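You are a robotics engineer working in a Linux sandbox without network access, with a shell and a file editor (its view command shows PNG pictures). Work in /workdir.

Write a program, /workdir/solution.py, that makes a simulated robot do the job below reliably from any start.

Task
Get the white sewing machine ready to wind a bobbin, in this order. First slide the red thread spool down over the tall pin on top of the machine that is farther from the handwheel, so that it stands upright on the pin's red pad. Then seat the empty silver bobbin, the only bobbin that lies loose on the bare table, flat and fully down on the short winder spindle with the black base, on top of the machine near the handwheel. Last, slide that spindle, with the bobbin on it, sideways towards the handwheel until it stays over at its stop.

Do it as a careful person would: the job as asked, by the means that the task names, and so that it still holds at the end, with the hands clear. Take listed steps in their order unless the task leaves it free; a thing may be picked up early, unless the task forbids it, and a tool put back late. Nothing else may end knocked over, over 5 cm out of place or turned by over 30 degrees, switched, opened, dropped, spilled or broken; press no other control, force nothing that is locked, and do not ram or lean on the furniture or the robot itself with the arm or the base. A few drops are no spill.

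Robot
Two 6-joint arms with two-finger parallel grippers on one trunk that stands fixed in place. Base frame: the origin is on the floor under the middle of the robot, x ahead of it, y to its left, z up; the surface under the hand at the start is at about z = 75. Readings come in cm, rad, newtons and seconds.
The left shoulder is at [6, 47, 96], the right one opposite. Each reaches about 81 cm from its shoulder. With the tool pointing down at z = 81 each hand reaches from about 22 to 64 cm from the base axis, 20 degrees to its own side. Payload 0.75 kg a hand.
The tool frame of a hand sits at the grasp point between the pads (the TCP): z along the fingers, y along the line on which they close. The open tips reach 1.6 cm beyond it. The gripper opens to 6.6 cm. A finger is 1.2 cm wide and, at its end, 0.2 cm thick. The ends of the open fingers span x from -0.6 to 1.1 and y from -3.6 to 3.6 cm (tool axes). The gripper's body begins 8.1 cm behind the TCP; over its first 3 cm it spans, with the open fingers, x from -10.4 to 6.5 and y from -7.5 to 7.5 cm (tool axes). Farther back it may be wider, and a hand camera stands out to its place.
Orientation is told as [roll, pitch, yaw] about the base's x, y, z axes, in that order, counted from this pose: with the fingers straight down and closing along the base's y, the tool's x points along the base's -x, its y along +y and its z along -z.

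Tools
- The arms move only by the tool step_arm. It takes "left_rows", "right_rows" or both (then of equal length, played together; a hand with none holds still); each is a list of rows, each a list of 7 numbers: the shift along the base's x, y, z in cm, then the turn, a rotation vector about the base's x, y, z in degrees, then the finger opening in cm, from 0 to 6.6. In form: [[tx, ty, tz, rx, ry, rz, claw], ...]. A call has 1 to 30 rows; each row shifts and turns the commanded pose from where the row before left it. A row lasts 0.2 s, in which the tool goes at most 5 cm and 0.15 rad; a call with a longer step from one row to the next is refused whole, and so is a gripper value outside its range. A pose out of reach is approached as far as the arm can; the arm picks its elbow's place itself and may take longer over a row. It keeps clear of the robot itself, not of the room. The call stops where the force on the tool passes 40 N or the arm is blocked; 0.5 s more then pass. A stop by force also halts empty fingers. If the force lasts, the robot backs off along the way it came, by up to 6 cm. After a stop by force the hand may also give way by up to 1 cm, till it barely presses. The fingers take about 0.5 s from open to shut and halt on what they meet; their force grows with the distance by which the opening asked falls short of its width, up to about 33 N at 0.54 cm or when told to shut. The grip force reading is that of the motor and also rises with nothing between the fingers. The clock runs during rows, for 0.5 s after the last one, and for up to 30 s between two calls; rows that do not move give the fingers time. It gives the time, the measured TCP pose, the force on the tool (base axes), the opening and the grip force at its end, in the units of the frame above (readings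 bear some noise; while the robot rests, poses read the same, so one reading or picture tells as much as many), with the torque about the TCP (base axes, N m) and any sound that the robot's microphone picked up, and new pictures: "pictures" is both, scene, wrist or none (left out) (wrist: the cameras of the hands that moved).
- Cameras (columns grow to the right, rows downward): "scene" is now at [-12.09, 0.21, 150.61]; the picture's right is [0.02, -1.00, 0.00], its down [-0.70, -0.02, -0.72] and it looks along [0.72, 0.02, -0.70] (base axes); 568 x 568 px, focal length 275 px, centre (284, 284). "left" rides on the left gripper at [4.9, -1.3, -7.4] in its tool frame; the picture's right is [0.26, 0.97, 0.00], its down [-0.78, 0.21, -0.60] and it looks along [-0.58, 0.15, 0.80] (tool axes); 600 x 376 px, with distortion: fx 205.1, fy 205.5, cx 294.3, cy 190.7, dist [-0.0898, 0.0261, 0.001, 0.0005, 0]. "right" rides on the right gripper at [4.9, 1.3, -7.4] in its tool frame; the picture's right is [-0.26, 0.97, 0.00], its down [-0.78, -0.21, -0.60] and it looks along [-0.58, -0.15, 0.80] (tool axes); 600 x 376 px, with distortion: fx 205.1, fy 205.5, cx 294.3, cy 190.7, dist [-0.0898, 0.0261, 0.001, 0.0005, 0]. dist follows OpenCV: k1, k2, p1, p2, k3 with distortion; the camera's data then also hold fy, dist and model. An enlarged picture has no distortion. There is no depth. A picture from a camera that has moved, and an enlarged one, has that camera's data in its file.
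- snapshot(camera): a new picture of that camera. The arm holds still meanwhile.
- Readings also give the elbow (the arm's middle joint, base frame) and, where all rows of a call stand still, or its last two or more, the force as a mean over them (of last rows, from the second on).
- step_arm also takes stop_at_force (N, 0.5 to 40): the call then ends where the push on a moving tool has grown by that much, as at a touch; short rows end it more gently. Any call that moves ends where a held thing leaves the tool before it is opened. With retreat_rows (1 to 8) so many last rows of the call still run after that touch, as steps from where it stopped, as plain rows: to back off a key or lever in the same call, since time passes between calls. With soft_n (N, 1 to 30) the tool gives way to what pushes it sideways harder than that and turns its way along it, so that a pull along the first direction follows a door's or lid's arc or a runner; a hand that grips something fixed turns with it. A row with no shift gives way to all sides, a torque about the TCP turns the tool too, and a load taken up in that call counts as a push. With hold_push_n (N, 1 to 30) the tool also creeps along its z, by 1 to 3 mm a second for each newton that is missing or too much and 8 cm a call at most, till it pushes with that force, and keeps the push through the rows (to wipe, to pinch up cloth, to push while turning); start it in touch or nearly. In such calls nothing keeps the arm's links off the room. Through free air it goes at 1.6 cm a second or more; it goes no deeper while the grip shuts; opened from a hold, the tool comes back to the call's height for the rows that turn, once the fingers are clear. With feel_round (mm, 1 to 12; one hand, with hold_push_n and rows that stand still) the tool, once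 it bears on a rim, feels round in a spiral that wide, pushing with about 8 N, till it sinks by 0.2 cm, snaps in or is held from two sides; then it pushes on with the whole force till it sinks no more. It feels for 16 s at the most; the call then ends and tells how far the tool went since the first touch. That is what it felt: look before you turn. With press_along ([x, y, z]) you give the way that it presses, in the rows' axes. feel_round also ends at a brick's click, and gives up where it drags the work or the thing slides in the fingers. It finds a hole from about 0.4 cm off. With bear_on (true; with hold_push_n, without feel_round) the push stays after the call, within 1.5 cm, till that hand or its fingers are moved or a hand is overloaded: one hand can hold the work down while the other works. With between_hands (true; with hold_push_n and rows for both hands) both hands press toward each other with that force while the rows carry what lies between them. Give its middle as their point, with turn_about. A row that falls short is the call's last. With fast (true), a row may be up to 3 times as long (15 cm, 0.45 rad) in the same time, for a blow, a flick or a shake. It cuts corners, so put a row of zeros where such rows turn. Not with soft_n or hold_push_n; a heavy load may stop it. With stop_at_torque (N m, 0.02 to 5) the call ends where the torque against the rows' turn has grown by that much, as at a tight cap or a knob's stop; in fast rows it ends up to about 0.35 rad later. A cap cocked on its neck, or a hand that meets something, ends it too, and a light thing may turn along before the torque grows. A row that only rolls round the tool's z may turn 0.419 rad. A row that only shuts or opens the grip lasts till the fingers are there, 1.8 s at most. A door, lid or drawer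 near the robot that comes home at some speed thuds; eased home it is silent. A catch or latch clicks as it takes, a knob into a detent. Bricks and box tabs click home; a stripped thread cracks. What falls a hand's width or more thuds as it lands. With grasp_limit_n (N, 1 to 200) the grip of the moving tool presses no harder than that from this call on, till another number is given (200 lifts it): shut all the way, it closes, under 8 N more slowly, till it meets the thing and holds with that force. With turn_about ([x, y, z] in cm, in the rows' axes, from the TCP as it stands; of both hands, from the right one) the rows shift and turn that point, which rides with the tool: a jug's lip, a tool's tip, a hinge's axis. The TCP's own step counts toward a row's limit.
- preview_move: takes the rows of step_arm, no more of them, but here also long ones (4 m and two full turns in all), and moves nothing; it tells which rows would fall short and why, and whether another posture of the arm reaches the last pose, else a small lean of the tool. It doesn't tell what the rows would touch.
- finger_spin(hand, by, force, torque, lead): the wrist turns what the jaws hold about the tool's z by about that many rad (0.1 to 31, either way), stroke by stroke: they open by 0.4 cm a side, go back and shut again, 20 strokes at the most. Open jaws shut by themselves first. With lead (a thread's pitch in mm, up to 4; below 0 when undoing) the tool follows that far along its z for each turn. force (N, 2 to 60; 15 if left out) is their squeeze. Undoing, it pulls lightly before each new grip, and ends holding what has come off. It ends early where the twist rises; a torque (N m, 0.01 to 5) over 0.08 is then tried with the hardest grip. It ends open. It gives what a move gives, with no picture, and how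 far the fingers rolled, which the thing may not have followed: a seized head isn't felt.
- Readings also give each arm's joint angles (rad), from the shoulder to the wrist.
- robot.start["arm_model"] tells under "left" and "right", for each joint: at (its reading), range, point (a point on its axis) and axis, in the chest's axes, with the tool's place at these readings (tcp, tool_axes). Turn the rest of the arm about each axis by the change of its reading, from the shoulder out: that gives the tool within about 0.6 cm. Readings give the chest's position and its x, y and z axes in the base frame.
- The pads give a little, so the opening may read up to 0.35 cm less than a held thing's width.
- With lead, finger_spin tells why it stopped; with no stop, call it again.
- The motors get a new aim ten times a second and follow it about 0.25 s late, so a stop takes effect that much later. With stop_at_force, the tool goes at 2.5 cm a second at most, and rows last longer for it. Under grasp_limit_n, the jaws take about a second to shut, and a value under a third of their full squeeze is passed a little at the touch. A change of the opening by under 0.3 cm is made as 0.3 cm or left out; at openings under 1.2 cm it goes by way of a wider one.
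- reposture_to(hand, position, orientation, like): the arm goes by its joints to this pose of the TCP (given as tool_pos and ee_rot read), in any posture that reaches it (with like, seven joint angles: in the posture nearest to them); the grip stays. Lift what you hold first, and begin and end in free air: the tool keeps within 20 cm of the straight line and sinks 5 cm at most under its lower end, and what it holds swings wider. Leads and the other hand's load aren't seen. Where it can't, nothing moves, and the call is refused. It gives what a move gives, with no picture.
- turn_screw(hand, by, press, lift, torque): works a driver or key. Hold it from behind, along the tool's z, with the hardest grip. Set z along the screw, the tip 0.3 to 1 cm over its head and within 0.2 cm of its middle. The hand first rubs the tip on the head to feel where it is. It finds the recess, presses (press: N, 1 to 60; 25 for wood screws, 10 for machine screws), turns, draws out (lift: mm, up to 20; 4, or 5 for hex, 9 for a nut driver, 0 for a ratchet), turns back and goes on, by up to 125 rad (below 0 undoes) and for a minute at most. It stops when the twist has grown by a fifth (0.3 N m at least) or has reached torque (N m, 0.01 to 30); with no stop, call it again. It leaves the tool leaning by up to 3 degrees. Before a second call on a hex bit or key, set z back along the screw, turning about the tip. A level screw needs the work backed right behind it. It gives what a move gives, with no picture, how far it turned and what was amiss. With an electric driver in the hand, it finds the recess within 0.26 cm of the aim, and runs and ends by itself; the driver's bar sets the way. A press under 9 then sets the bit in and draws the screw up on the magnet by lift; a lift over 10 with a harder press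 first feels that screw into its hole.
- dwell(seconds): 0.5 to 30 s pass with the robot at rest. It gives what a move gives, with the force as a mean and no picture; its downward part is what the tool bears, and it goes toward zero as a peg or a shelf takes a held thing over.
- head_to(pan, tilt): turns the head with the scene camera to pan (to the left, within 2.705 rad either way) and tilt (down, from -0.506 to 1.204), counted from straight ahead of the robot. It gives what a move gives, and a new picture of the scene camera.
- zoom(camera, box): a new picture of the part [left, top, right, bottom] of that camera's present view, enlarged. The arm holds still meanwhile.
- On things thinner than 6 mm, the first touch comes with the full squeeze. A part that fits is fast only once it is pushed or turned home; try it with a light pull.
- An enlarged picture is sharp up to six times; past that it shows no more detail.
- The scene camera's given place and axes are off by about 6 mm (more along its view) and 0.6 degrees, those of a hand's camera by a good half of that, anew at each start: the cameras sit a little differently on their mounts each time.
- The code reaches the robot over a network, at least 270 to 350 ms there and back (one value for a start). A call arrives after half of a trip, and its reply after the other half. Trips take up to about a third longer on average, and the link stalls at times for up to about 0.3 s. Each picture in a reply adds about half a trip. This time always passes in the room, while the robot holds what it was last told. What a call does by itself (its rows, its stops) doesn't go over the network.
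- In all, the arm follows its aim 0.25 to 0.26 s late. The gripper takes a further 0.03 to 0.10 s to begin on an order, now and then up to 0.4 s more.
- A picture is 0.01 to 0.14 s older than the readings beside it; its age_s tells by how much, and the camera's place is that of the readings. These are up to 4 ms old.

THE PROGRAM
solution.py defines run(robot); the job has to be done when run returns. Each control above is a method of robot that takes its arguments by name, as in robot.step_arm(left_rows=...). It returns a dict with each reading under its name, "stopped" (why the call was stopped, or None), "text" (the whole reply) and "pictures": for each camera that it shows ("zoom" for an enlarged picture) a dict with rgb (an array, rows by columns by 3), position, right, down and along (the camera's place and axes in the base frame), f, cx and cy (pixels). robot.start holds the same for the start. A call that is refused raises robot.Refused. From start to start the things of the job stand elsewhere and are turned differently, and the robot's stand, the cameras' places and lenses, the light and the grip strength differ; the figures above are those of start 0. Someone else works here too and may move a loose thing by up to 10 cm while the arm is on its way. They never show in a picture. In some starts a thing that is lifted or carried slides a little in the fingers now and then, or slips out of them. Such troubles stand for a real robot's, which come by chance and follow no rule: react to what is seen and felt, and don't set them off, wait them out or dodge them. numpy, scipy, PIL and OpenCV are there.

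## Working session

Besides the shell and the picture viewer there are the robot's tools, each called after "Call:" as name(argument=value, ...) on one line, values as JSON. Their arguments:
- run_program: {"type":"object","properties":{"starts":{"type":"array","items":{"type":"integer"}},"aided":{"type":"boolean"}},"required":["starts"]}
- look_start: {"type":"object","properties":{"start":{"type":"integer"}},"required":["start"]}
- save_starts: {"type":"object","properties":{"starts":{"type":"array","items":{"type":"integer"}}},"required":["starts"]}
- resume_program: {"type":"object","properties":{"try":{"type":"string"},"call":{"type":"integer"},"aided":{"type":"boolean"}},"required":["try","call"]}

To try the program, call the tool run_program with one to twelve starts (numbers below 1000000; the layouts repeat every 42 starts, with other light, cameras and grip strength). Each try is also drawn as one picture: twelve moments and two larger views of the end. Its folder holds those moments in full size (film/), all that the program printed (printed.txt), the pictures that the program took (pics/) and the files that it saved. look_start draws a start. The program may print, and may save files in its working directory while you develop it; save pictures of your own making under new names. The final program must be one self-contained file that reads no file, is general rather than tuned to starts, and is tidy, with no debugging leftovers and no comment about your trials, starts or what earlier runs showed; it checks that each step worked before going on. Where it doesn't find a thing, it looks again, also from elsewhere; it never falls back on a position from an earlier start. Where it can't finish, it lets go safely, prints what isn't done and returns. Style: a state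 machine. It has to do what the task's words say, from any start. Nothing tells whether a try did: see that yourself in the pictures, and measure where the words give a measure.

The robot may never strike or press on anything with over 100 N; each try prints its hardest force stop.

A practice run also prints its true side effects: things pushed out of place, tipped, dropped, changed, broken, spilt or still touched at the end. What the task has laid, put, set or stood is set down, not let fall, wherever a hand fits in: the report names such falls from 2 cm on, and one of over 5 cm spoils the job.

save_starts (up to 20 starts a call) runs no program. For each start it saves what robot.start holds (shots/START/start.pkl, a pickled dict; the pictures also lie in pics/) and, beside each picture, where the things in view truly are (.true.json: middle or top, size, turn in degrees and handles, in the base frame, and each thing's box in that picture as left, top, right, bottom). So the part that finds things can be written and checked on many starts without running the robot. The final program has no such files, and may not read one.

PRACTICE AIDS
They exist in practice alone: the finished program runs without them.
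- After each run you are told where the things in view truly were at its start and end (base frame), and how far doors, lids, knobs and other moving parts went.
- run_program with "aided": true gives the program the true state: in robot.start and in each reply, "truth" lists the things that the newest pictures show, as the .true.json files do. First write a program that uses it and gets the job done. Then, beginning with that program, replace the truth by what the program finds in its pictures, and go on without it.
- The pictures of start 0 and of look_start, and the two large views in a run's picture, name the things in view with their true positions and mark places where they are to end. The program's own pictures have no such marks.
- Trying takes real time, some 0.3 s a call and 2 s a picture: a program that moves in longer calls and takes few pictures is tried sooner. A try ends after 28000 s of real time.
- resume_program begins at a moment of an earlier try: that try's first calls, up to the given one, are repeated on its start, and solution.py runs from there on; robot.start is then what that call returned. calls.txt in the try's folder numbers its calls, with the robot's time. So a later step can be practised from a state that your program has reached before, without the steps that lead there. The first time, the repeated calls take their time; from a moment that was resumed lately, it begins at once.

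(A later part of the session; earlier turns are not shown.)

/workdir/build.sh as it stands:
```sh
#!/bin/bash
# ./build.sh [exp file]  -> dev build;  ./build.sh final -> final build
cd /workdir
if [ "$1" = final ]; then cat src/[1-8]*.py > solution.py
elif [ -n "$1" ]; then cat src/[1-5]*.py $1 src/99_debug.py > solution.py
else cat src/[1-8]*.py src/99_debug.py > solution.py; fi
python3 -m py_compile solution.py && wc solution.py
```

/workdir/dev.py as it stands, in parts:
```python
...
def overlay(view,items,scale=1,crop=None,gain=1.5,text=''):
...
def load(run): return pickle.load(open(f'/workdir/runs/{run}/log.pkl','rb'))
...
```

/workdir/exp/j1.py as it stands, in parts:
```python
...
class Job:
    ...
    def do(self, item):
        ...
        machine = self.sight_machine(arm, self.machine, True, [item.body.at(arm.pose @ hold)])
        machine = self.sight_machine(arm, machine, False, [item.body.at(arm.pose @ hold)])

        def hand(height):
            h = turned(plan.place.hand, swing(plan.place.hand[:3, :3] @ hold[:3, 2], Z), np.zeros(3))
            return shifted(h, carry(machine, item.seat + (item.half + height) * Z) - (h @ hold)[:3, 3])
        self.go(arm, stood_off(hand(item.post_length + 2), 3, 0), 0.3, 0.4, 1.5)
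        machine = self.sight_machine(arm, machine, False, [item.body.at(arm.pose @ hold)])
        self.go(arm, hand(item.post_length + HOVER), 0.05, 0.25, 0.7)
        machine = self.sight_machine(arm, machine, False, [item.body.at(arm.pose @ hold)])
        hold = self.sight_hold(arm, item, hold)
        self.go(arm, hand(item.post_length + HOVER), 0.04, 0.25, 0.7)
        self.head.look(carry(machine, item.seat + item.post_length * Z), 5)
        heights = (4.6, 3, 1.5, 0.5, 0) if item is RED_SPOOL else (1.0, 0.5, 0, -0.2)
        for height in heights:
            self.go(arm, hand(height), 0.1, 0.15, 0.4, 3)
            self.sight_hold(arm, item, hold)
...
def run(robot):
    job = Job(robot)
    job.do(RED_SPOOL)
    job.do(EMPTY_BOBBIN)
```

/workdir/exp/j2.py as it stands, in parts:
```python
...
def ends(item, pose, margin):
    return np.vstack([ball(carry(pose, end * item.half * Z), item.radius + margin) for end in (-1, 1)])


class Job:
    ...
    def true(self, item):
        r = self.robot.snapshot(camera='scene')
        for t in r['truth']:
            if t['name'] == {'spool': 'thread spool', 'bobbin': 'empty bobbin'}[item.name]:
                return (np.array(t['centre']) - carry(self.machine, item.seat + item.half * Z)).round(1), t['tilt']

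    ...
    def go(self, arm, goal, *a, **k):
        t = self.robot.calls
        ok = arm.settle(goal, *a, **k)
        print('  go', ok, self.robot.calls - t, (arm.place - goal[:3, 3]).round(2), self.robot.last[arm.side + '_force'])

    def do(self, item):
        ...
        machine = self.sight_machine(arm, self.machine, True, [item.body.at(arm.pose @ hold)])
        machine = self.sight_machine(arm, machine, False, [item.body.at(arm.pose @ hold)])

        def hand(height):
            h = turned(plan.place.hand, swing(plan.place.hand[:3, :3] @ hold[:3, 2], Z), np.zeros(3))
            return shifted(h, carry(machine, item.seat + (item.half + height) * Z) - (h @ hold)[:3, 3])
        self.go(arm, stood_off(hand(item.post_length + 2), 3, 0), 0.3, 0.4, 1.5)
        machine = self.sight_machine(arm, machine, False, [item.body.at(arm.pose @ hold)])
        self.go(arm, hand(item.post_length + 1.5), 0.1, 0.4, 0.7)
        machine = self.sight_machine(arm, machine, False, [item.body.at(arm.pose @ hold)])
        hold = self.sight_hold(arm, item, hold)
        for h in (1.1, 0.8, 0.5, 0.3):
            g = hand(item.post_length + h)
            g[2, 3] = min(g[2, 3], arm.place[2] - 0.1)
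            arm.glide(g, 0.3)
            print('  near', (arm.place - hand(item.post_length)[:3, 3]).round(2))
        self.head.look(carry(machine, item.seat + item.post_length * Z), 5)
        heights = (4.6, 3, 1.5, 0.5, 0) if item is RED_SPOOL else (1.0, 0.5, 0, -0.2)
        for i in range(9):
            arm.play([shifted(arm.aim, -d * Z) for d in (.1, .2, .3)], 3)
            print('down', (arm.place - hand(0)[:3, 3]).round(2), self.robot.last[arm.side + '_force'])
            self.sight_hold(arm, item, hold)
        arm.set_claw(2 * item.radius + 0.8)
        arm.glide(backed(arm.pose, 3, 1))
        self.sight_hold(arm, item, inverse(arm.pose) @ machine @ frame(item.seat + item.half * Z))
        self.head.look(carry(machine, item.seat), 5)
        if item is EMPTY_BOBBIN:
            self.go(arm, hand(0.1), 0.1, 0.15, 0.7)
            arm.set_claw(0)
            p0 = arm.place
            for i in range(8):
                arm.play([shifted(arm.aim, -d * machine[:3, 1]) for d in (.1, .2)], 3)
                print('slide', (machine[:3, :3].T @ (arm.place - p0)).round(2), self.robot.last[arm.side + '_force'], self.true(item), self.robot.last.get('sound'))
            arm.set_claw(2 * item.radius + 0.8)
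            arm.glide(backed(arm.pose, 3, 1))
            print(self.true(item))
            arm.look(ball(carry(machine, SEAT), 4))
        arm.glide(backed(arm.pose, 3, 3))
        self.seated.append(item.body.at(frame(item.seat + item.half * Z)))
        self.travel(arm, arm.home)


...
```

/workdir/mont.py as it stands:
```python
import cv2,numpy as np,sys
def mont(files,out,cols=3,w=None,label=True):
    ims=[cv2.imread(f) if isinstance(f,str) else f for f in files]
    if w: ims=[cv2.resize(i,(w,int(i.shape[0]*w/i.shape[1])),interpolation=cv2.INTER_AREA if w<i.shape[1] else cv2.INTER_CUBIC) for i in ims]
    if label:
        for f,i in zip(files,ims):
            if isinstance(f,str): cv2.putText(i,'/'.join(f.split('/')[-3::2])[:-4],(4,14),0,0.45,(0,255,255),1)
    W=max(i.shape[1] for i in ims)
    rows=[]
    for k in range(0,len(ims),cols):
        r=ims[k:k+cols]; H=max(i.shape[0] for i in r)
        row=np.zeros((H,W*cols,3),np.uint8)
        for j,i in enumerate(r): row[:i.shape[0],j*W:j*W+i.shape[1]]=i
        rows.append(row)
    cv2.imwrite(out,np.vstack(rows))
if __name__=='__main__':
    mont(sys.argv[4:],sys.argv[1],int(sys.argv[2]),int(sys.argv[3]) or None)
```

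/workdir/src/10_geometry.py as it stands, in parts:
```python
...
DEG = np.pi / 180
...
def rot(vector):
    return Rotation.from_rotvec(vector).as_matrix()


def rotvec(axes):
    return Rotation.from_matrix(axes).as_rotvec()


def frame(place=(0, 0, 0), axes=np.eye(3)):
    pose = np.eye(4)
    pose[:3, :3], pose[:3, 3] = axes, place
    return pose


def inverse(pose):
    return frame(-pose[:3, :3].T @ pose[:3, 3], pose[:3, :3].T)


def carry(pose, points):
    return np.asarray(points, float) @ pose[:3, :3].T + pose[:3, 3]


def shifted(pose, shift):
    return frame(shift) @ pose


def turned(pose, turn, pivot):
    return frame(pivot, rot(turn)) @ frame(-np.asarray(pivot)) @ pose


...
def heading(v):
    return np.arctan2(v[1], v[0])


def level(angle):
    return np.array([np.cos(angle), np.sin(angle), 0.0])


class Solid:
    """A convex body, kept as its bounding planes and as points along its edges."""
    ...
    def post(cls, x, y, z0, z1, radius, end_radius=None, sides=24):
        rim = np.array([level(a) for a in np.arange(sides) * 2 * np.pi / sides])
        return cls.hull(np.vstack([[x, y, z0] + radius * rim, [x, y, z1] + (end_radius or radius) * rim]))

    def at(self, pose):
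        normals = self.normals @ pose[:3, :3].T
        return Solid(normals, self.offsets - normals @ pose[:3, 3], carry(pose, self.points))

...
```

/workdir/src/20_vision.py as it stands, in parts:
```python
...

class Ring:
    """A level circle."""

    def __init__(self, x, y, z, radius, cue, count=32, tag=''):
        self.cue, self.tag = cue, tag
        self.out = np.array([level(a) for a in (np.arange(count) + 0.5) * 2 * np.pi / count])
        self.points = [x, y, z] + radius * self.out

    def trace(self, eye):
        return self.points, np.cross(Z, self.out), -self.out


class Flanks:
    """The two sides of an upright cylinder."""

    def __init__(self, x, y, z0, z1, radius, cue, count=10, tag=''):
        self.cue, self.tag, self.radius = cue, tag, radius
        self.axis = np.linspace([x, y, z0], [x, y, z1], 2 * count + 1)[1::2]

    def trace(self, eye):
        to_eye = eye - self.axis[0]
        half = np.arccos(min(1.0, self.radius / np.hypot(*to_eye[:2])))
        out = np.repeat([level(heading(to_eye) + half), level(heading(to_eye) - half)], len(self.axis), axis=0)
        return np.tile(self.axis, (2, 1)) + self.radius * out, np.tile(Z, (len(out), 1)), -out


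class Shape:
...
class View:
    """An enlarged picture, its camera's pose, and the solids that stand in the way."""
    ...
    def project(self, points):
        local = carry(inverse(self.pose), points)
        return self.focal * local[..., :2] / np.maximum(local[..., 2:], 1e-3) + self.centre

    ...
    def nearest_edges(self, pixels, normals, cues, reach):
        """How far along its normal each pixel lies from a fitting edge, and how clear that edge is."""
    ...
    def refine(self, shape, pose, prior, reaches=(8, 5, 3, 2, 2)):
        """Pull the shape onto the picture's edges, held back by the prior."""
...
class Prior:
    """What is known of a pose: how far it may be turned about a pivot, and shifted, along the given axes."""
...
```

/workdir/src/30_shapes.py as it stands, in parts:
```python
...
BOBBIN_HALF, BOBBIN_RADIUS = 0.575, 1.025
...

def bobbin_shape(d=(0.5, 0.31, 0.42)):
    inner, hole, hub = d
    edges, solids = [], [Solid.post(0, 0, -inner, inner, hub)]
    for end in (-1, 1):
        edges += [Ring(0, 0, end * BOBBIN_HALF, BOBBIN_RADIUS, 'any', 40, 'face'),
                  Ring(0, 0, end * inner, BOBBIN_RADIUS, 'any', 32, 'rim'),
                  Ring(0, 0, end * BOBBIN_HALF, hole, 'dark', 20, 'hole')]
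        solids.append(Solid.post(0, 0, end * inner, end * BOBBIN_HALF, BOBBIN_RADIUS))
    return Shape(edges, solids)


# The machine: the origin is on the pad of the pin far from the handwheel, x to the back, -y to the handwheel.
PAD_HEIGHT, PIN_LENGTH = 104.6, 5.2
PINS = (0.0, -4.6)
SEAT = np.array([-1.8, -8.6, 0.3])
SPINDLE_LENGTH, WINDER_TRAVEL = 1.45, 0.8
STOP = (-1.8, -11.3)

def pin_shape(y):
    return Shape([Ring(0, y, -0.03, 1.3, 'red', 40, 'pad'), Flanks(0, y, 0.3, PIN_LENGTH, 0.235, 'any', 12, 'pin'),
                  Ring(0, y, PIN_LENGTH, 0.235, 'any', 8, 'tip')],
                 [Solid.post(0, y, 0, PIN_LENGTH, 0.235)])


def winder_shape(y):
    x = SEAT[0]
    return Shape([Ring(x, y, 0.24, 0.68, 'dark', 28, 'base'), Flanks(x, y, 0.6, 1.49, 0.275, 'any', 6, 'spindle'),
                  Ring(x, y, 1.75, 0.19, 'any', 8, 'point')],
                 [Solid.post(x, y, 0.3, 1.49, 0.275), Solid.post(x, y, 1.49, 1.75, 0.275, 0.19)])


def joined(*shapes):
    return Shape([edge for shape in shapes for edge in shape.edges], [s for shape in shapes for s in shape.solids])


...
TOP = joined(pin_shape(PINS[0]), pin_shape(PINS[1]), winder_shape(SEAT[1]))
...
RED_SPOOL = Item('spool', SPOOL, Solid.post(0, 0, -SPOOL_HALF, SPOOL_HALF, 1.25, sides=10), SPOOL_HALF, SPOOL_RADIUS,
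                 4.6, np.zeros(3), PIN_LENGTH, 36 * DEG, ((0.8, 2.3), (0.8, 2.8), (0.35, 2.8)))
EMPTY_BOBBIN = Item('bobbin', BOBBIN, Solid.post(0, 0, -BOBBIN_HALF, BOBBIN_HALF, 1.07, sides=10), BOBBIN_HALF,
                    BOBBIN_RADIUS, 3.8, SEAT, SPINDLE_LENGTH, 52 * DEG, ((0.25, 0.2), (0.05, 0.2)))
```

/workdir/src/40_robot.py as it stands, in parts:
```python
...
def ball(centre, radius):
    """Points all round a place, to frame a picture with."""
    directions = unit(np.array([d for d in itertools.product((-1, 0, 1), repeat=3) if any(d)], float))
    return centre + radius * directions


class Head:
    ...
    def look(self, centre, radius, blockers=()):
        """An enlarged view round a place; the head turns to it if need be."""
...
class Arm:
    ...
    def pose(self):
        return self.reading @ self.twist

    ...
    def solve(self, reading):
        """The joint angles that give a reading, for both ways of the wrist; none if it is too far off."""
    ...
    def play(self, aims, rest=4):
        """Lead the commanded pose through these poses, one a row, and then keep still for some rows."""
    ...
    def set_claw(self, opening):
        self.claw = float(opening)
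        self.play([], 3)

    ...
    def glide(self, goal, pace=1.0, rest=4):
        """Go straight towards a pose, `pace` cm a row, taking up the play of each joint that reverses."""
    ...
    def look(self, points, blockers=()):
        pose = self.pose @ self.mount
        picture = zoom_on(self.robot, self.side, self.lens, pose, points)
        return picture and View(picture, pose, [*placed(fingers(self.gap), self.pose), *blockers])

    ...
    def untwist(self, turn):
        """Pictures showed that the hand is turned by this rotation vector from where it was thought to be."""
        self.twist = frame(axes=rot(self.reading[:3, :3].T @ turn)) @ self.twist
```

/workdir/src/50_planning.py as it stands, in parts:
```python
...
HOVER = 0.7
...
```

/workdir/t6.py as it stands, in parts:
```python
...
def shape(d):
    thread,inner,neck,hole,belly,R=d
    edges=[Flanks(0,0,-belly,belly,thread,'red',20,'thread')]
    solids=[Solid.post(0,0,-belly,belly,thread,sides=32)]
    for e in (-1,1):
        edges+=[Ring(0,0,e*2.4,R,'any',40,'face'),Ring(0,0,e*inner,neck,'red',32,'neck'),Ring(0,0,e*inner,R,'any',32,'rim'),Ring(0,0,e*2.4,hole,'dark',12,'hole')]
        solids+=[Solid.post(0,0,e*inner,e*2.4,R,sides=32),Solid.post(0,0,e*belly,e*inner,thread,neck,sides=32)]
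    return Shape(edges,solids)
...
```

View /workdir/view/a.png

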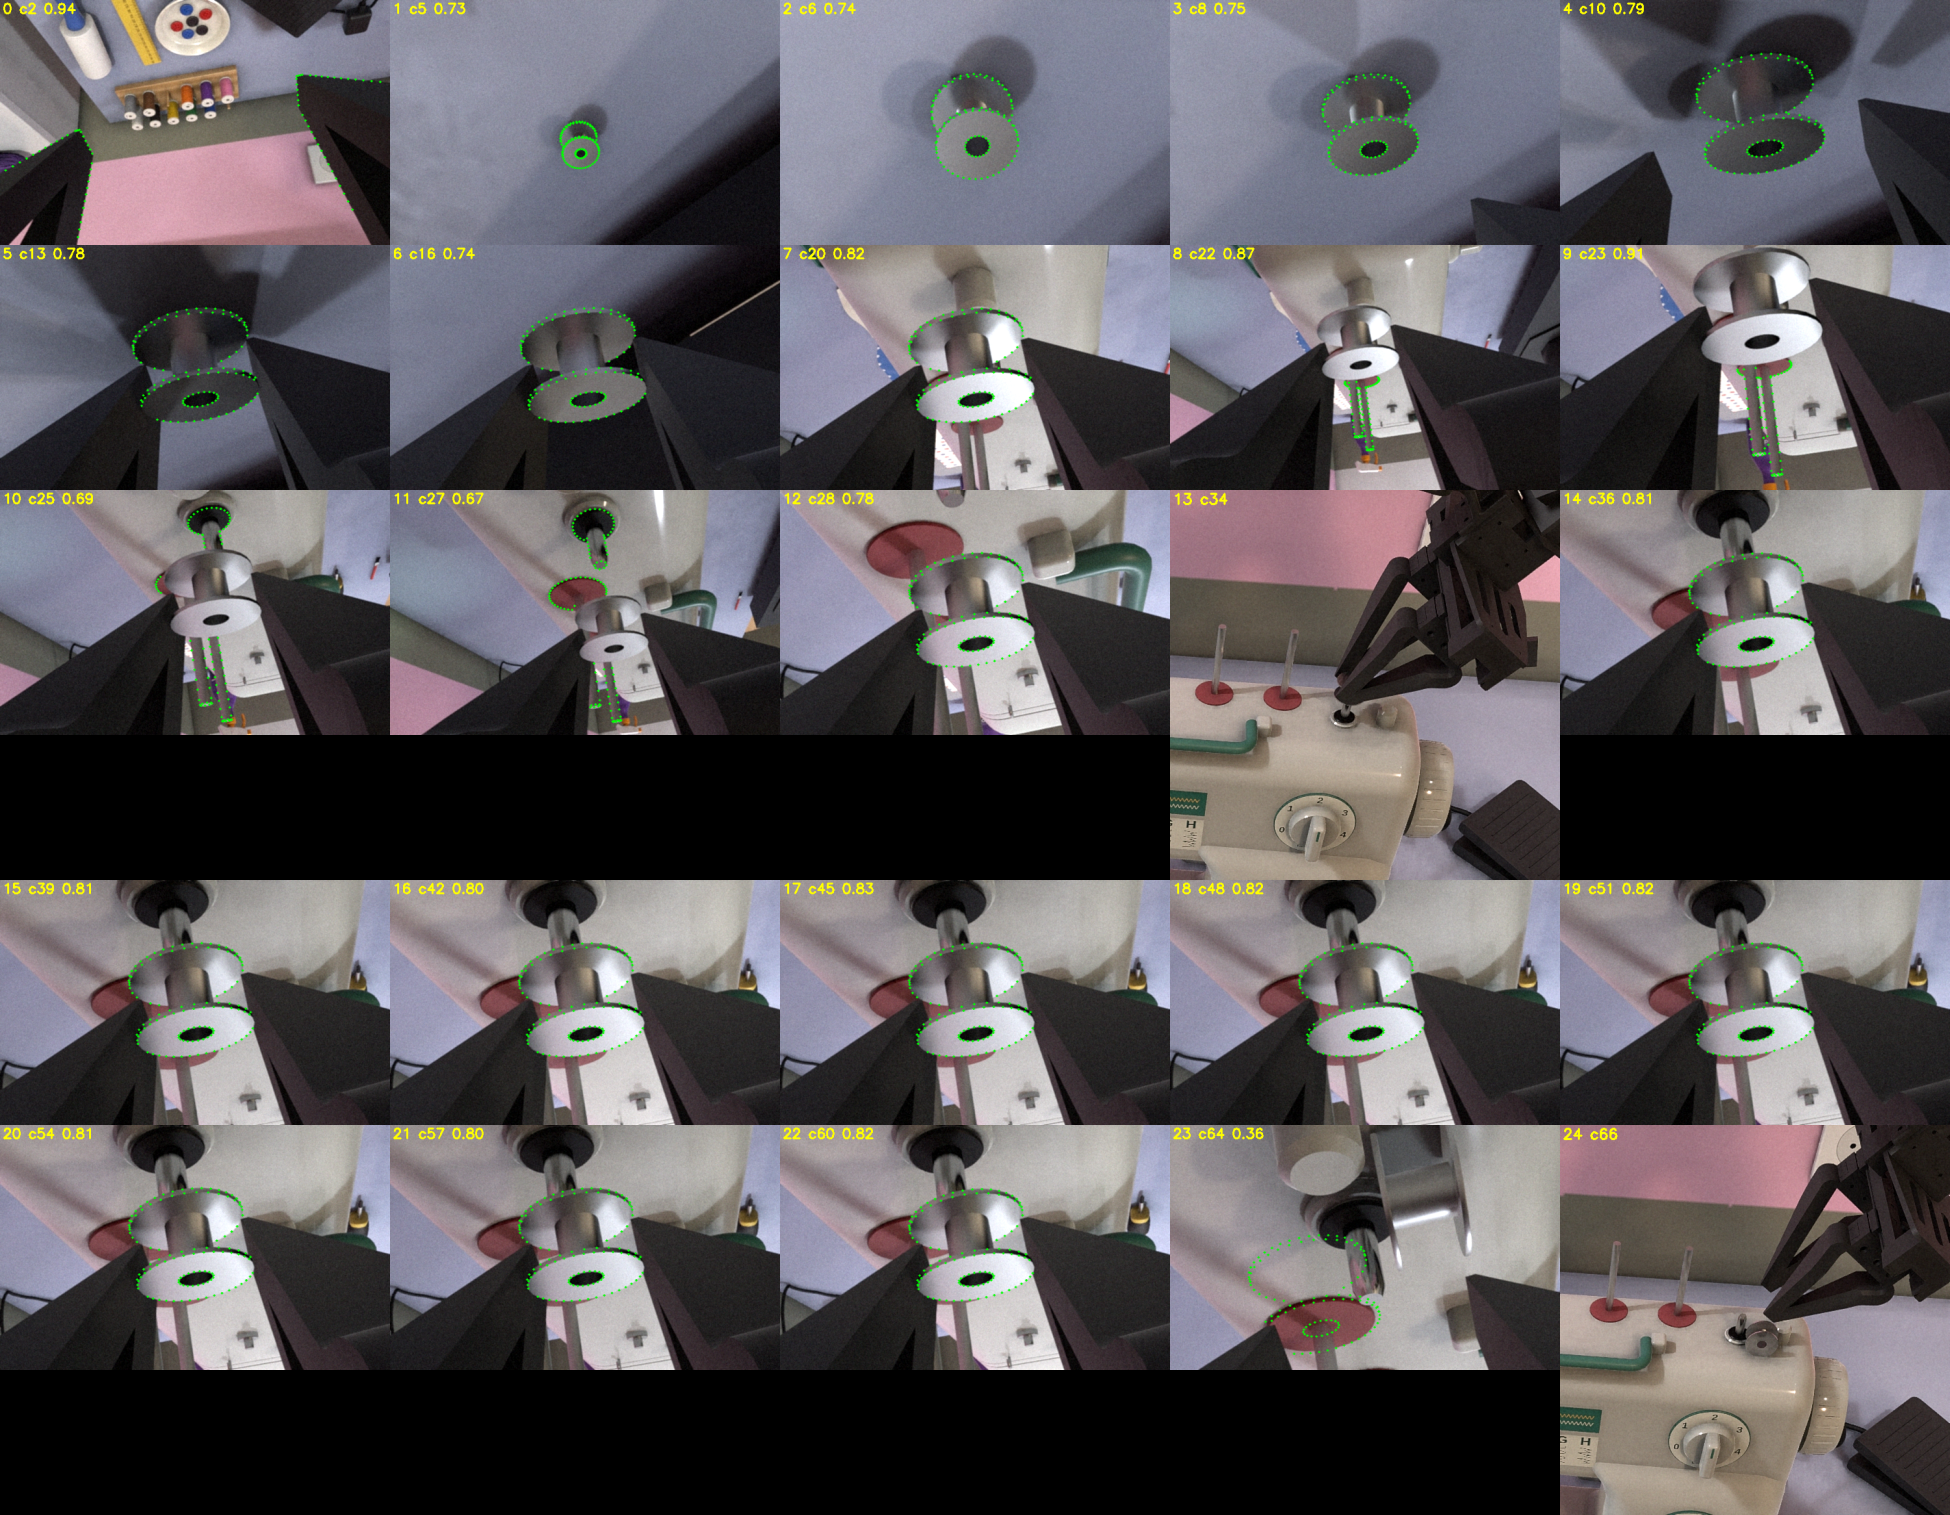

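```bash
cd /workdir && cat > t7.py <<'EOF'
from dev import *
L=load('017_start1'); V=L['views']
def mk(v,extra=[]): return View(v['picture'],v['pose'],[Solid(n,o,np.zeros((1,3))) for n,o in v['blockers']]+extra)
best=lambda i:max(V[i]['fits'],key=lambda f:f['quality'])['pose']
M=best(11); M=frame(M[:3,3],rot(heading(M[:3,0])*Z))
ims=[]
for i in (14,15,18,22):
    B=best(i); v=mk(V[i],[EMPTY_BOBBIN.body.at(B)])
    f=v.refine(TOP,M,Prior(M,0.7*DEG,0.2,B[:3,3]),(14,8,5,3,2,2))
    print(i,round(f.quality,2),{str(a):round(float(b),2) for a,b in f.support.items()},carry(inverse(f.pose),carry(B,-0.575*Z))-SEAT, (f.pose[:3,:3].T@B[:3,2]))
    im=overlay(v,[(TOP,f.pose,(0,255,0))],2,(100,0,500,377))
    ims.append(im)
ims.append(overlay(mk(V[11]),[],5,(230,0,390,151)))
ims.append(overlay(mk(V[23]),[],4,(190,70,390,258)))
mont(ims,'view/a.png',3,640)
EOF
python3 t7.py
```

```text
14 0.63 {'spindle': 0.72, 'base': 0.26, 'pin': 0.96, 'pad': 0.72} [-0.008  0.103  1.395] [-0.003  0.003  1.   ]
15 0.65 {'spindle': 0.75, 'base': 0.29, 'pin': 0.98, 'pad': 0.73} [-0.034  0.097  1.396] [-0.009 -0.002  1.   ]
18 0.59 {'spindle': 0.58, 'base': 0.28, 'pin': 0.9, 'pad': 0.69} [-0.103  0.088  1.385] [-0.024 -0.013  1.   ]
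22 0.55 {'spindle': 0.66, 'base': 0.33, 'pin': 0.84, 'pad': 0.53} [-0.175  0.089  1.379] [-0.04  -0.014  0.999]
```

View /workdir/view/a.png

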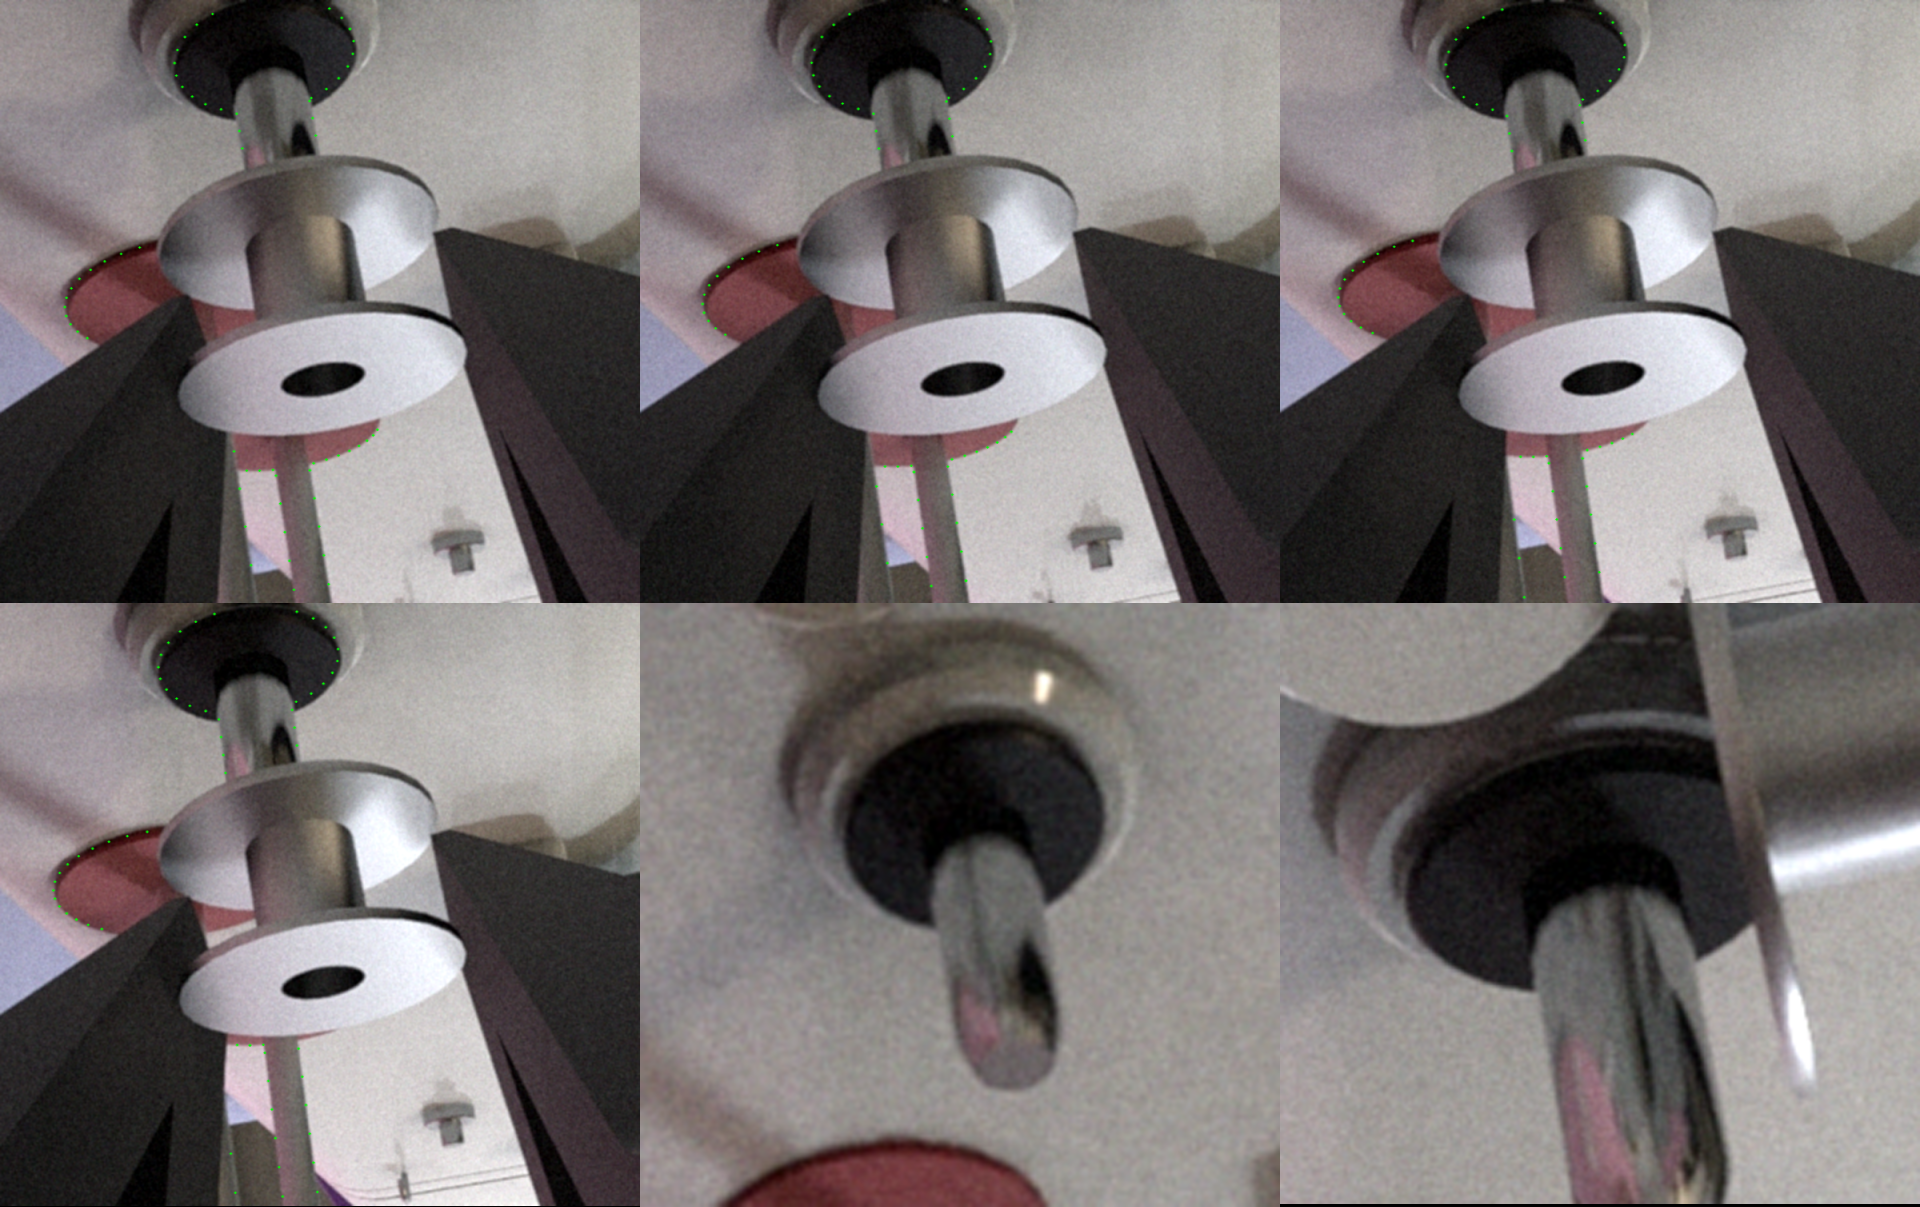

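```bash
cd /workdir && python3 - <<'EOF'
s=open('src/20_vision.py').read()
a=s.index('class Ring:'); b=s.index('class Flanks:')
s=s[:a]+'''class Ring:
    """A level circle or, with a thickness below it, the silhouette of a disc from above."""

    def __init__(self, x, y, z, radius, cue, count=32, tag='', thickness=0.0):
        self.cue, self.tag, self.thickness = cue, tag, thickness
        self.out = np.array([level(a) for a in (np.arange(count) + 0.5) * 2 * np.pi / count])
        self.points = [x, y, z] + radius * self.out

    def trace(self, eye):
        near = ((eye - self.points) * self.out).sum(1, keepdims=True) > 0
        return self.points - near * self.thickness * Z, np.cross(Z, self.out), -self.out


'''+s[b:]
open('src/20_vision.py','w').write(s)
EOF
cat > t8.py <<'EOF'
from dev import *
from scipy.optimize import least_squares
def mk(v,extra=[]): return View(v['picture'],v['pose'],[Solid(n,o,np.zeros((1,3))) for n,o in v['blockers']]+extra)
best=lambda v:max(v['fits'],key=lambda f:f['quality'])['pose']
V=load('017_start1')['views']; W=load('015_start1')['views']
def bundle(shape,d,free,views,poses,iters=6):
    d=dict(d)
    for it in range(iters):
        rows=[];rhs=[];n=len(views)
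        s=shape(**d); q=[]
        for k,v in enumerate(views):
            f=v.refine(s,poses[k],Prior(poses[k],3*DEG,1.0),(5,3,2,2)); poses[k]=f.pose; q.append(f.quality)
            line,px,nr=v.trace(s,poses[k]); off,cl=v.nearest_edges(px,nr,line.cues,3)
            w=np.sqrt(cl/(1+(off/1.0)**2)**2)
            J=np.zeros((len(px),len(free)+6*n))
            arms=line.points-poses[k][:3,3]
            for j,m in enumerate([np.cross(a,arms) for a in np.eye(3)]+list(np.eye(3))):
                J[:,len(free)+6*k+j]=((v.project(line.points+1e-4*m)-px)*nr).sum(1)/1e-4
            for j,name in enumerate(free):
                e=dict(d); e[name]+=1e-5
                l2,p2,_=v.trace(shape(**e),poses[k])
                if len(p2)==len(px): J[:,j]=((p2-px)*nr).sum(1)/1e-5
                else: w=w*0
            rows.append(J*w[:,None]); rhs.append(off*w)
        A=np.vstack(rows); b=np.concatenate(rhs)
        H=A.T@A+np.eye(A.shape[1])*4
        x=np.linalg.solve(H,A.T@b); sd=np.sqrt(np.diag(np.linalg.inv(H)))*0.6
        for j,name in enumerate(free): d[name]+=x[j]
    print({k:(round(float(d[k]),3),round(float(sd[j]),3)) for j,k in enumerate(free)},np.round(q,2))
    return d
def bob(R,inner,hole,half,hub):
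    edges,solids=[Flanks(0,0,-inner,inner,hub,'any',8,'hub')],[Solid.post(0,0,-inner,inner,hub)]
    for e in (-1,1):
        edges+=[Ring(0,0,e*half,R,'any',40,'face'),Ring(0,0,e*inner,R,'any',32,'rim'),Ring(0,0,e*half,hole,'dark',20,'hole')]
        solids.append(Solid.post(0,0,e*inner,e*half,R,sides=48))
    return Shape(edges,solids)
def top(rp,tp,rpin,hp,rb,zb,tb,rs,rt,zt,wx,wy,y2):
    E=[];S=[]
    for y in (0,y2):
        E+=[Ring(0,y,0,rp,'red',40,'pad',tp),Flanks(0,y,.3,5.1,rpin,'any',12,'pin'),Ring(0,y,hp,rpin,'any',12,'tip')]; S+=[Solid.post(0,y,0,hp,rpin)]
    E+=[Ring(wx,wy,zb,rb,'dark',40,'base',tb),Flanks(wx,wy,.6,1.4,rs,'any',8,'spindle'),Ring(wx,wy,zt,rt,'any',16,'point')]
    S+=[Solid.post(wx,wy,.3,1.49,rs),Solid.post(wx,wy,1.49,zt,rs,rt)]
    return Shape(E,S)
if __name__=='__main__':
    idx=[2,3,4,6,7,12,14]
    views=[mk(V[i]) for i in idx]; poses=[best(V[i]) for i in idx]
    d=bundle(bob,dict(R=1.025,inner=.5,hole=.31,half=.575,hub=.42),['inner','hole','half','hub'],views,poses)
    ims=[overlay(v,[(bob(**d),p,(0,255,0))],3,(180,70,420,300)) for v,p in list(zip(views,poses))[4:7]]
    M=best(V[11])
    views=[mk(V[i]) for i in (10,11)]+[mk(W[i]) for i in (8,9,10,11)]+[mk(V[14],[EMPTY_BOBBIN.body.at(best(V[14]))])]
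    poses=[best(V[i]) for i in (10,11)]+[best(W[i]) for i in (8,9,10,11)]+[M]
    d=dict(rp=1.3,tp=.09,rpin=.235,hp=5.2,rb=.68,zb=.3,tb=.12,rs=.275,rt=.19,zt=1.75,wx=-1.8,wy=-8.6,y2=-4.6)
    d=bundle(top,d,[k for k in d if k not in('wy',)],views,poses)
    d=bundle(top,d,[k for k in d if k not in('wy',)],views,poses)
    ims+=[overlay(views[1],[(top(**d),poses[1],(0,255,0))],4,(200,0,400,200)),overlay(views[3],[(top(**d),poses[3],(0,255,0))],3,(0,0,330,370)),overlay(views[6],[(top(**d),poses[6],(0,255,0))],3,(100,0,400,300))]
    mont(ims,'view/a.png',3,640)
EOF
python3 t8.py
```

```text
{'inner': (0.495, 0.001), 'hole': (0.297, 0.001), 'half': (0.58, 0.001), 'hub': (0.4, 0.001)} [0.77 0.8  0.85 0.85 0.92 0.88 0.92]
{'rp': (1.298, 0.003), 'tp': (0.071, 0.007), 'rpin': (0.239, 0.001), 'hp': (5.232, 0.01), 'rb': (0.69, 0.002), 'zb': (0.287, 0.007), 'tb': (0.077, 0.006), 'rs': (0.28, 0.002), 'rt': (0.197, 0.002), 'zt': (1.717, 0.008), 'wx': (-1.81, 0.004), 'y2': (-4.6, 0.003)} [0.88 0.83 0.88 0.89 0.9  0.92 0.83]
{'rp': (1.298, 0.003), 'tp': (0.071, 0.007), 'rpin': (0.239, 0.001), 'hp': (5.233, 0.01), 'rb': (0.69, 0.002), 'zb': (0.287, 0.007), 'tb': (0.077, 0.006), 'rs': (0.281, 0.002), 'rt': (0.197, 0.002), 'zt': (1.717, 0.008), 'wx': (-1.81, 0.004), 'y2': (-4.601, 0.003)} [0.88 0.83 0.88 0.89 0.9  0.92 0.83]
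```

```bash
cd /workdir && python3 - <<'EOF'
s=open('src/30_shapes.py').read()
a=s.index('def bobbin_shape'); b=s.index('# The machine:')
s=s[:a]+'''def bobbin_shape():
    flange, hub = 0.495, 0.4
    edges, solids = [Flanks(0, 0, -flange, flange, hub, 'any', 8, 'hub')], [Solid.post(0, 0, -flange, flange, hub)]
    for end in (-1, 1):
        edges += [Ring(0, 0, end * BOBBIN_HALF, BOBBIN_RADIUS, 'any', 40, 'face'),
                  Ring(0, 0, end * flange, BOBBIN_RADIUS, 'any', 32, 'rim'),
                  Ring(0, 0, end * BOBBIN_HALF, 0.3, 'dark', 20, 'hole')]
        solids.append(Solid.post(0, 0, end * flange, end * BOBBIN_HALF, BOBBIN_RADIUS))
    return Shape(edges, solids)


'''+s[b:]
a=s.index('def pin_shape'); b=s.index('def joined')
s=s[:a]+'''def pin_shape(y):
    return Shape([Ring(0, y, 0, 1.3, 'red', 40, 'pad', 0.075), Flanks(0, y, 0.3, PIN_LENGTH, 0.24, 'any', 12, 'pin'),
                  Ring(0, y, PIN_LENGTH, 0.24, 'any', 8, 'tip')],
                 [Solid.post(0, y, 0, PIN_LENGTH, 0.24)])


def winder_shape(y):
    x, seat, point = SEAT[0], SEAT[2], SEAT[2] + SPINDLE_LENGTH
    return Shape([Ring(x, y, seat, 0.693, 'dark', 40, 'base', 0.085), Flanks(x, y, 0.6, 1.45, 0.28, 'any', 8, 'spindle'),
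                  Ring(x, y, point, 0.2, 'any', 12, 'point')],
                 [Solid.post(x, y, seat, 1.49, 0.28), Solid.post(x, y, 1.49, point, 0.28, 0.2)])


'''+s[b:]
s=s.replace("SPINDLE_LENGTH, WINDER_TRAVEL = 1.45, 0.8","SPINDLE_LENGTH, WINDER_TRAVEL = 1.41, 0.8")
open('src/30_shapes.py','w').write(s)
j=open('exp/j1.py').read()
j=j.replace("    job.do(RED_SPOOL)\n","")
a=j.index("        self.go(arm, hand(item.post_length + HOVER), 0.05"); b=j.index("        arm.set_claw(2 * item.radius + 0.8)")
j=j[:a]+'''        self.go(arm, hand(item.post_length + 1.5), 0.1, 0.4, 0.7)
        shape = TOP if not self.seated else joined(pin_shape(PINS[1]), winder_shape(SEAT[1]))

        def measure():
            nonlocal hold, machine
            view = arm.look(np.vstack([ends(item, arm.pose @ hold, 0.3), ball(carry(machine, item.seat), 1.5)]))
            f1 = view.refine(item.shape, arm.pose @ hold, Prior(arm.pose @ hold, 3 * DEG, 0.2))
            hold = inverse(arm.pose) @ f1.pose
            view.blockers.append(item.body.at(f1.pose))
            f2 = view.refine(shape, machine, Prior(machine, 0.7 * DEG, 0.2, f1.pose[:3, 3]), (14, 8, 5, 3, 2, 2))
            turn = rotvec(machine[:3, :3] @ f2.pose[:3, :3].T)
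            arm.untwist(turn)
            machine = turned(f2.pose, turn, arm.place)
            off = carry(inverse(machine) @ arm.pose @ hold, -item.half * Z) - item.seat
            print(f'q{f1.quality:.2f} {f2.quality:.2f}', off.round(2), (machine - self.machine)[:3, 3].round(2), ((arm.pose @ hold)[:2, 2] / DEG).round(1), 'lag', round((arm.aim - arm.reading)[2, 3], 2), self.robot.last[arm.side + '_force'], self.robot.last.get('sound', ''))
            return off
        for i in range(24):
            off = measure()
            above = off[2] - item.post_length
            if above < -0.3: break
            step = max(0.12, min(0.5, 0.5 * above))
            if above < 0.05 and np.hypot(*off[:2]) > 0.06: step = 0.03
            arm.glide(hand(off[2] - step), 0.2)
        for i in range(12):
            arm.play([shifted(arm.aim, -d * Z) for d in (.1, .2, .3)], 3)
            off = measure()
        print(self.true(item))
'''+j[b:]
open('exp/j2.py','w').write(j)
EOF
./build.sh exp/j2.py
```

```text
 1031  6178 50713 solution.py
```

Call:
run_program(starts=[1], aided=true)

```text
start 1: the program ran to its end; ended at 37 s after 21 calls; force stops 0; side effects: empty bobbin is still touched; picture: runs/018_start1/film.png
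truly, at the start (base frame, cm): thread spool middle [34.6, 30.3, 77.4], turned 69.0 degrees; left spool pin top [45.1, -1.8, 104.6], turned -90.0 degrees; empty bobbin middle [25.7, -22.4, 75.6], turned -79.0 degrees; winder bobbin seat top [43.3, -10.4, 104.9], turned -90.0 degrees; tension dial middle [40.3, 16.4, 99.0], turned to 60.0 degrees (shut 0.0, open 160.0); handwheel middle [43.3, -17.1, 99.0], turned to -0.0 degrees (shut 0.0, open 360.0); take-up lever middle [39.6, 13.9, 98.6], slid to -0.0 (shut -5.0, open 3.0); thread spool middle [36.0, 36.0, 77.4], turned -90.0 degrees; tailors chalk middle [28.3, -55.0, 75.3], turned -90.0 degrees; stubby screwdriver middle [28.0, 60.0, 76.6], turned -90.0 degrees; length dial middle [37.9, -9.3, 99.3], turned to 110.0 degrees (shut 0.0, open 220.0); button middle [44.0, -45.5, 75.2], turned -30.0 degrees; lint brush middle [20.0, 60.1, 75.3], turned -90.0 degrees; button middle [46.5, -51.5, 75.2], turned -60.0 degrees
truly, at the end (base frame, cm): thread spool middle [34.6, 30.3, 77.4], turned 69.0 degrees; left spool pin top [45.1, -1.8, 104.6], turned -90.0 degrees; empty bobbin middle [26.1, -22.3, 81.5], turned -79.0 degrees; winder bobbin seat top [43.3, -10.4, 104.9], turned -90.0 degrees; reverse lever middle [36.9, -9.3, 85.3], slid to -0.0 (shut 0.0, open 1.1); pattern dial middle [36.7, -9.3, 90.0], turned to 0.0 degrees (shut 0.0, open 280.0); length dial middle [37.9, -9.3, 99.3], turned to 110.0 degrees (shut 0.0, open 220.0); handwheel middle [43.3, -17.1, 99.0], turned to -0.0 degrees (shut 0.0, open 360.0); sewing machine middle [42.0, 3.0, 92.4], turned -90.0 degrees; tailors chalk middle [28.3, -55.0, 75.3], turned -90.0 degrees; carrying handle middle [39.6, 2.5, 105.0], turned to -0.0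 degrees (shut 0.0, open 90.0); tension dial middle [40.3, 16.4, 99.0], turned to 60.0 degrees (shut 0.0, open 160.0); speed pedal middle [60.4, -34.7, 77.9], turned to -0.0 degrees (shut 0.0, open 8.0); foot control middle [60.1, -35.1, 75.7], turned -43.0 degrees; take-up lever middle [39.6, 13.9, 98.6], slid to -0.0 (shut -5.0, open 3.0); hemmer foot middle [41.5, 13.9, 83.3], turned -98.0 degrees
truly, parts that move: tension dial turns from 0 (shut) to 160 (open) degrees: 60 at the start, 60 to 60 on the way, 60 at the end; handwheel turns from 0 (shut) to 360 (open) degrees: -0 at the start, -0 to -0 on the way, -0 at the end; take-up lever slides from -50 (shut) to 30 (open) mm: -0 at the start, -0 to -0 on the way, -0 at the end; length dial turns from 0 (shut) to 220 (open) degrees: 110 at the start, 110 to 110 on the way, 110 at the end; power switch turns from -12 (shut) to 12 (open) degrees: -12 at the start, -12 to -12 on the way, -12 at the end; pattern dial turns from 0 (shut) to 280 (open) degrees: 0 at the start, 0 to 0 on the way, 0 at the end; reverse lever slides from 0 (shut) to 11 (open) mm: -0 at the start, -0 to -0 on the way, -0 at the end; carrying handle turns from 0 (shut) to 90 (open) degrees: -0 at the start, -0 to -0 on the way, -0 at the end
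bobbin right pitch 52
calibrated True
travel 1 [-0.01 -0.    0.    0.    0.01 -0.  ]
 bobbin q0.75 [ 26.17 -21.91  75.84] twist [ 0.5  2.6 -0.4]
 bobbin q0.78 [ 26.31 -22.    76.05] twist [ 0.7  2.4 -0.5]
  go True 1 [0.01 0.02 0.02] [0.0, -1.9, 6.2]
 bobbin q0.77 [ 26.23 -22.19  76.05] twist [ 0.9  2.2 -0.7]
  go True 1 [ 0.06  0.04 -0.06] [5.3, 0.2, 5.8]
 bobbin q0.82 [ 26.27 -22.36  76.06] twist [ 1.   1.7 -0.8]
  go True 5 [ 0.07  0.03 -0.03] [1.2, 1.2, -5.8]
 held q0.83 [-0.04 -0.07  0.04] [-0.  -0.1  0. ] gap 1.89 (array([-17.5, -11.9, -29.9]), 0)
 held q0.82 [-0.01  0.    0.01] [-0.1 -0.3  0.1] gap 1.89 (array([-17.2, -11.9, -24. ]), 0)
Traceback (most recent call last):
  File "solution.py", line 1029, in run
    try: _run(_Spy(robot))
         ~~~~^^^^^^^^^^^^^
  File "solution.py", line 995, in run
    job.do(EMPTY_BOBBIN)
    ~~~~~~^^^^^^^^^^^^^^
  File "solution.py", line 936, in do
    self.travel(arm, plan.place.joints[0], [item.body.at(hold)])
    ~~~~~~~~~~~^^^^^^^^^^^^^^^^^^^^^^^^^^^^^^^^^^^^^^^^^^^^^^^^^
  File "solution.py", line 860, in travel
    way = route(arm, q, room.floors + room.obstacles, load)
  File "solution.py", line 827, in route
    raise Setback(f'no free way for the {arm.side} arm')
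<run_path>.Setback: no free way for the right arm
```

```bash
cd /workdir && head -45 runs/018_start1/printed.txt | cut -c1-200
```

```text
bobbin right pitch 52
calibrated True
travel 1 [-0.01 -0.    0.    0.    0.01 -0.  ]
 bobbin q0.75 [ 26.17 -21.91  75.84] twist [ 0.5  2.6 -0.4]
 bobbin q0.78 [ 26.31 -22.    76.05] twist [ 0.7  2.4 -0.5]
  go True 1 [0.01 0.02 0.02] [0.0, -1.9, 6.2]
 bobbin q0.77 [ 26.23 -22.19  76.05] twist [ 0.9  2.2 -0.7]
  go True 1 [ 0.06  0.04 -0.06] [5.3, 0.2, 5.8]
 bobbin q0.82 [ 26.27 -22.36  76.06] twist [ 1.   1.7 -0.8]
  go True 5 [ 0.07  0.03 -0.03] [1.2, 1.2, -5.8]
 held q0.83 [-0.04 -0.07  0.04] [-0.  -0.1  0. ] gap 1.89 (array([-17.5, -11.9, -29.9]), 0)
 held q0.82 [-0.01  0.    0.01] [-0.1 -0.3  0.1] gap 1.89 (array([-17.2, -11.9, -24. ]), 0)
Traceback (most recent call last):
  File "solution.py", line 1029, in run
    try: _run(_Spy(robot))
         ~~~~^^^^^^^^^^^^^
  File "solution.py", line 995, in run
    job.do(EMPTY_BOBBIN)
    ~~~~~~^^^^^^^^^^^^^^
  File "solution.py", line 936, in do
    self.travel(arm, plan.place.joints[0], [item.body.at(hold)])
    ~~~~~~~~~~~^^^^^^^^^^^^^^^^^^^^^^^^^^^^^^^^^^^^^^^^^^^^^^^^^
  File "solution.py", line 860, in travel
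    way = route(arm, q, room.floors + room.obstacles, load)
  File "solution.py", line 827, in route
    raise Setback(f'no free way for the {arm.side} arm')
<run_path>.Setback: no free way for the right arm
```

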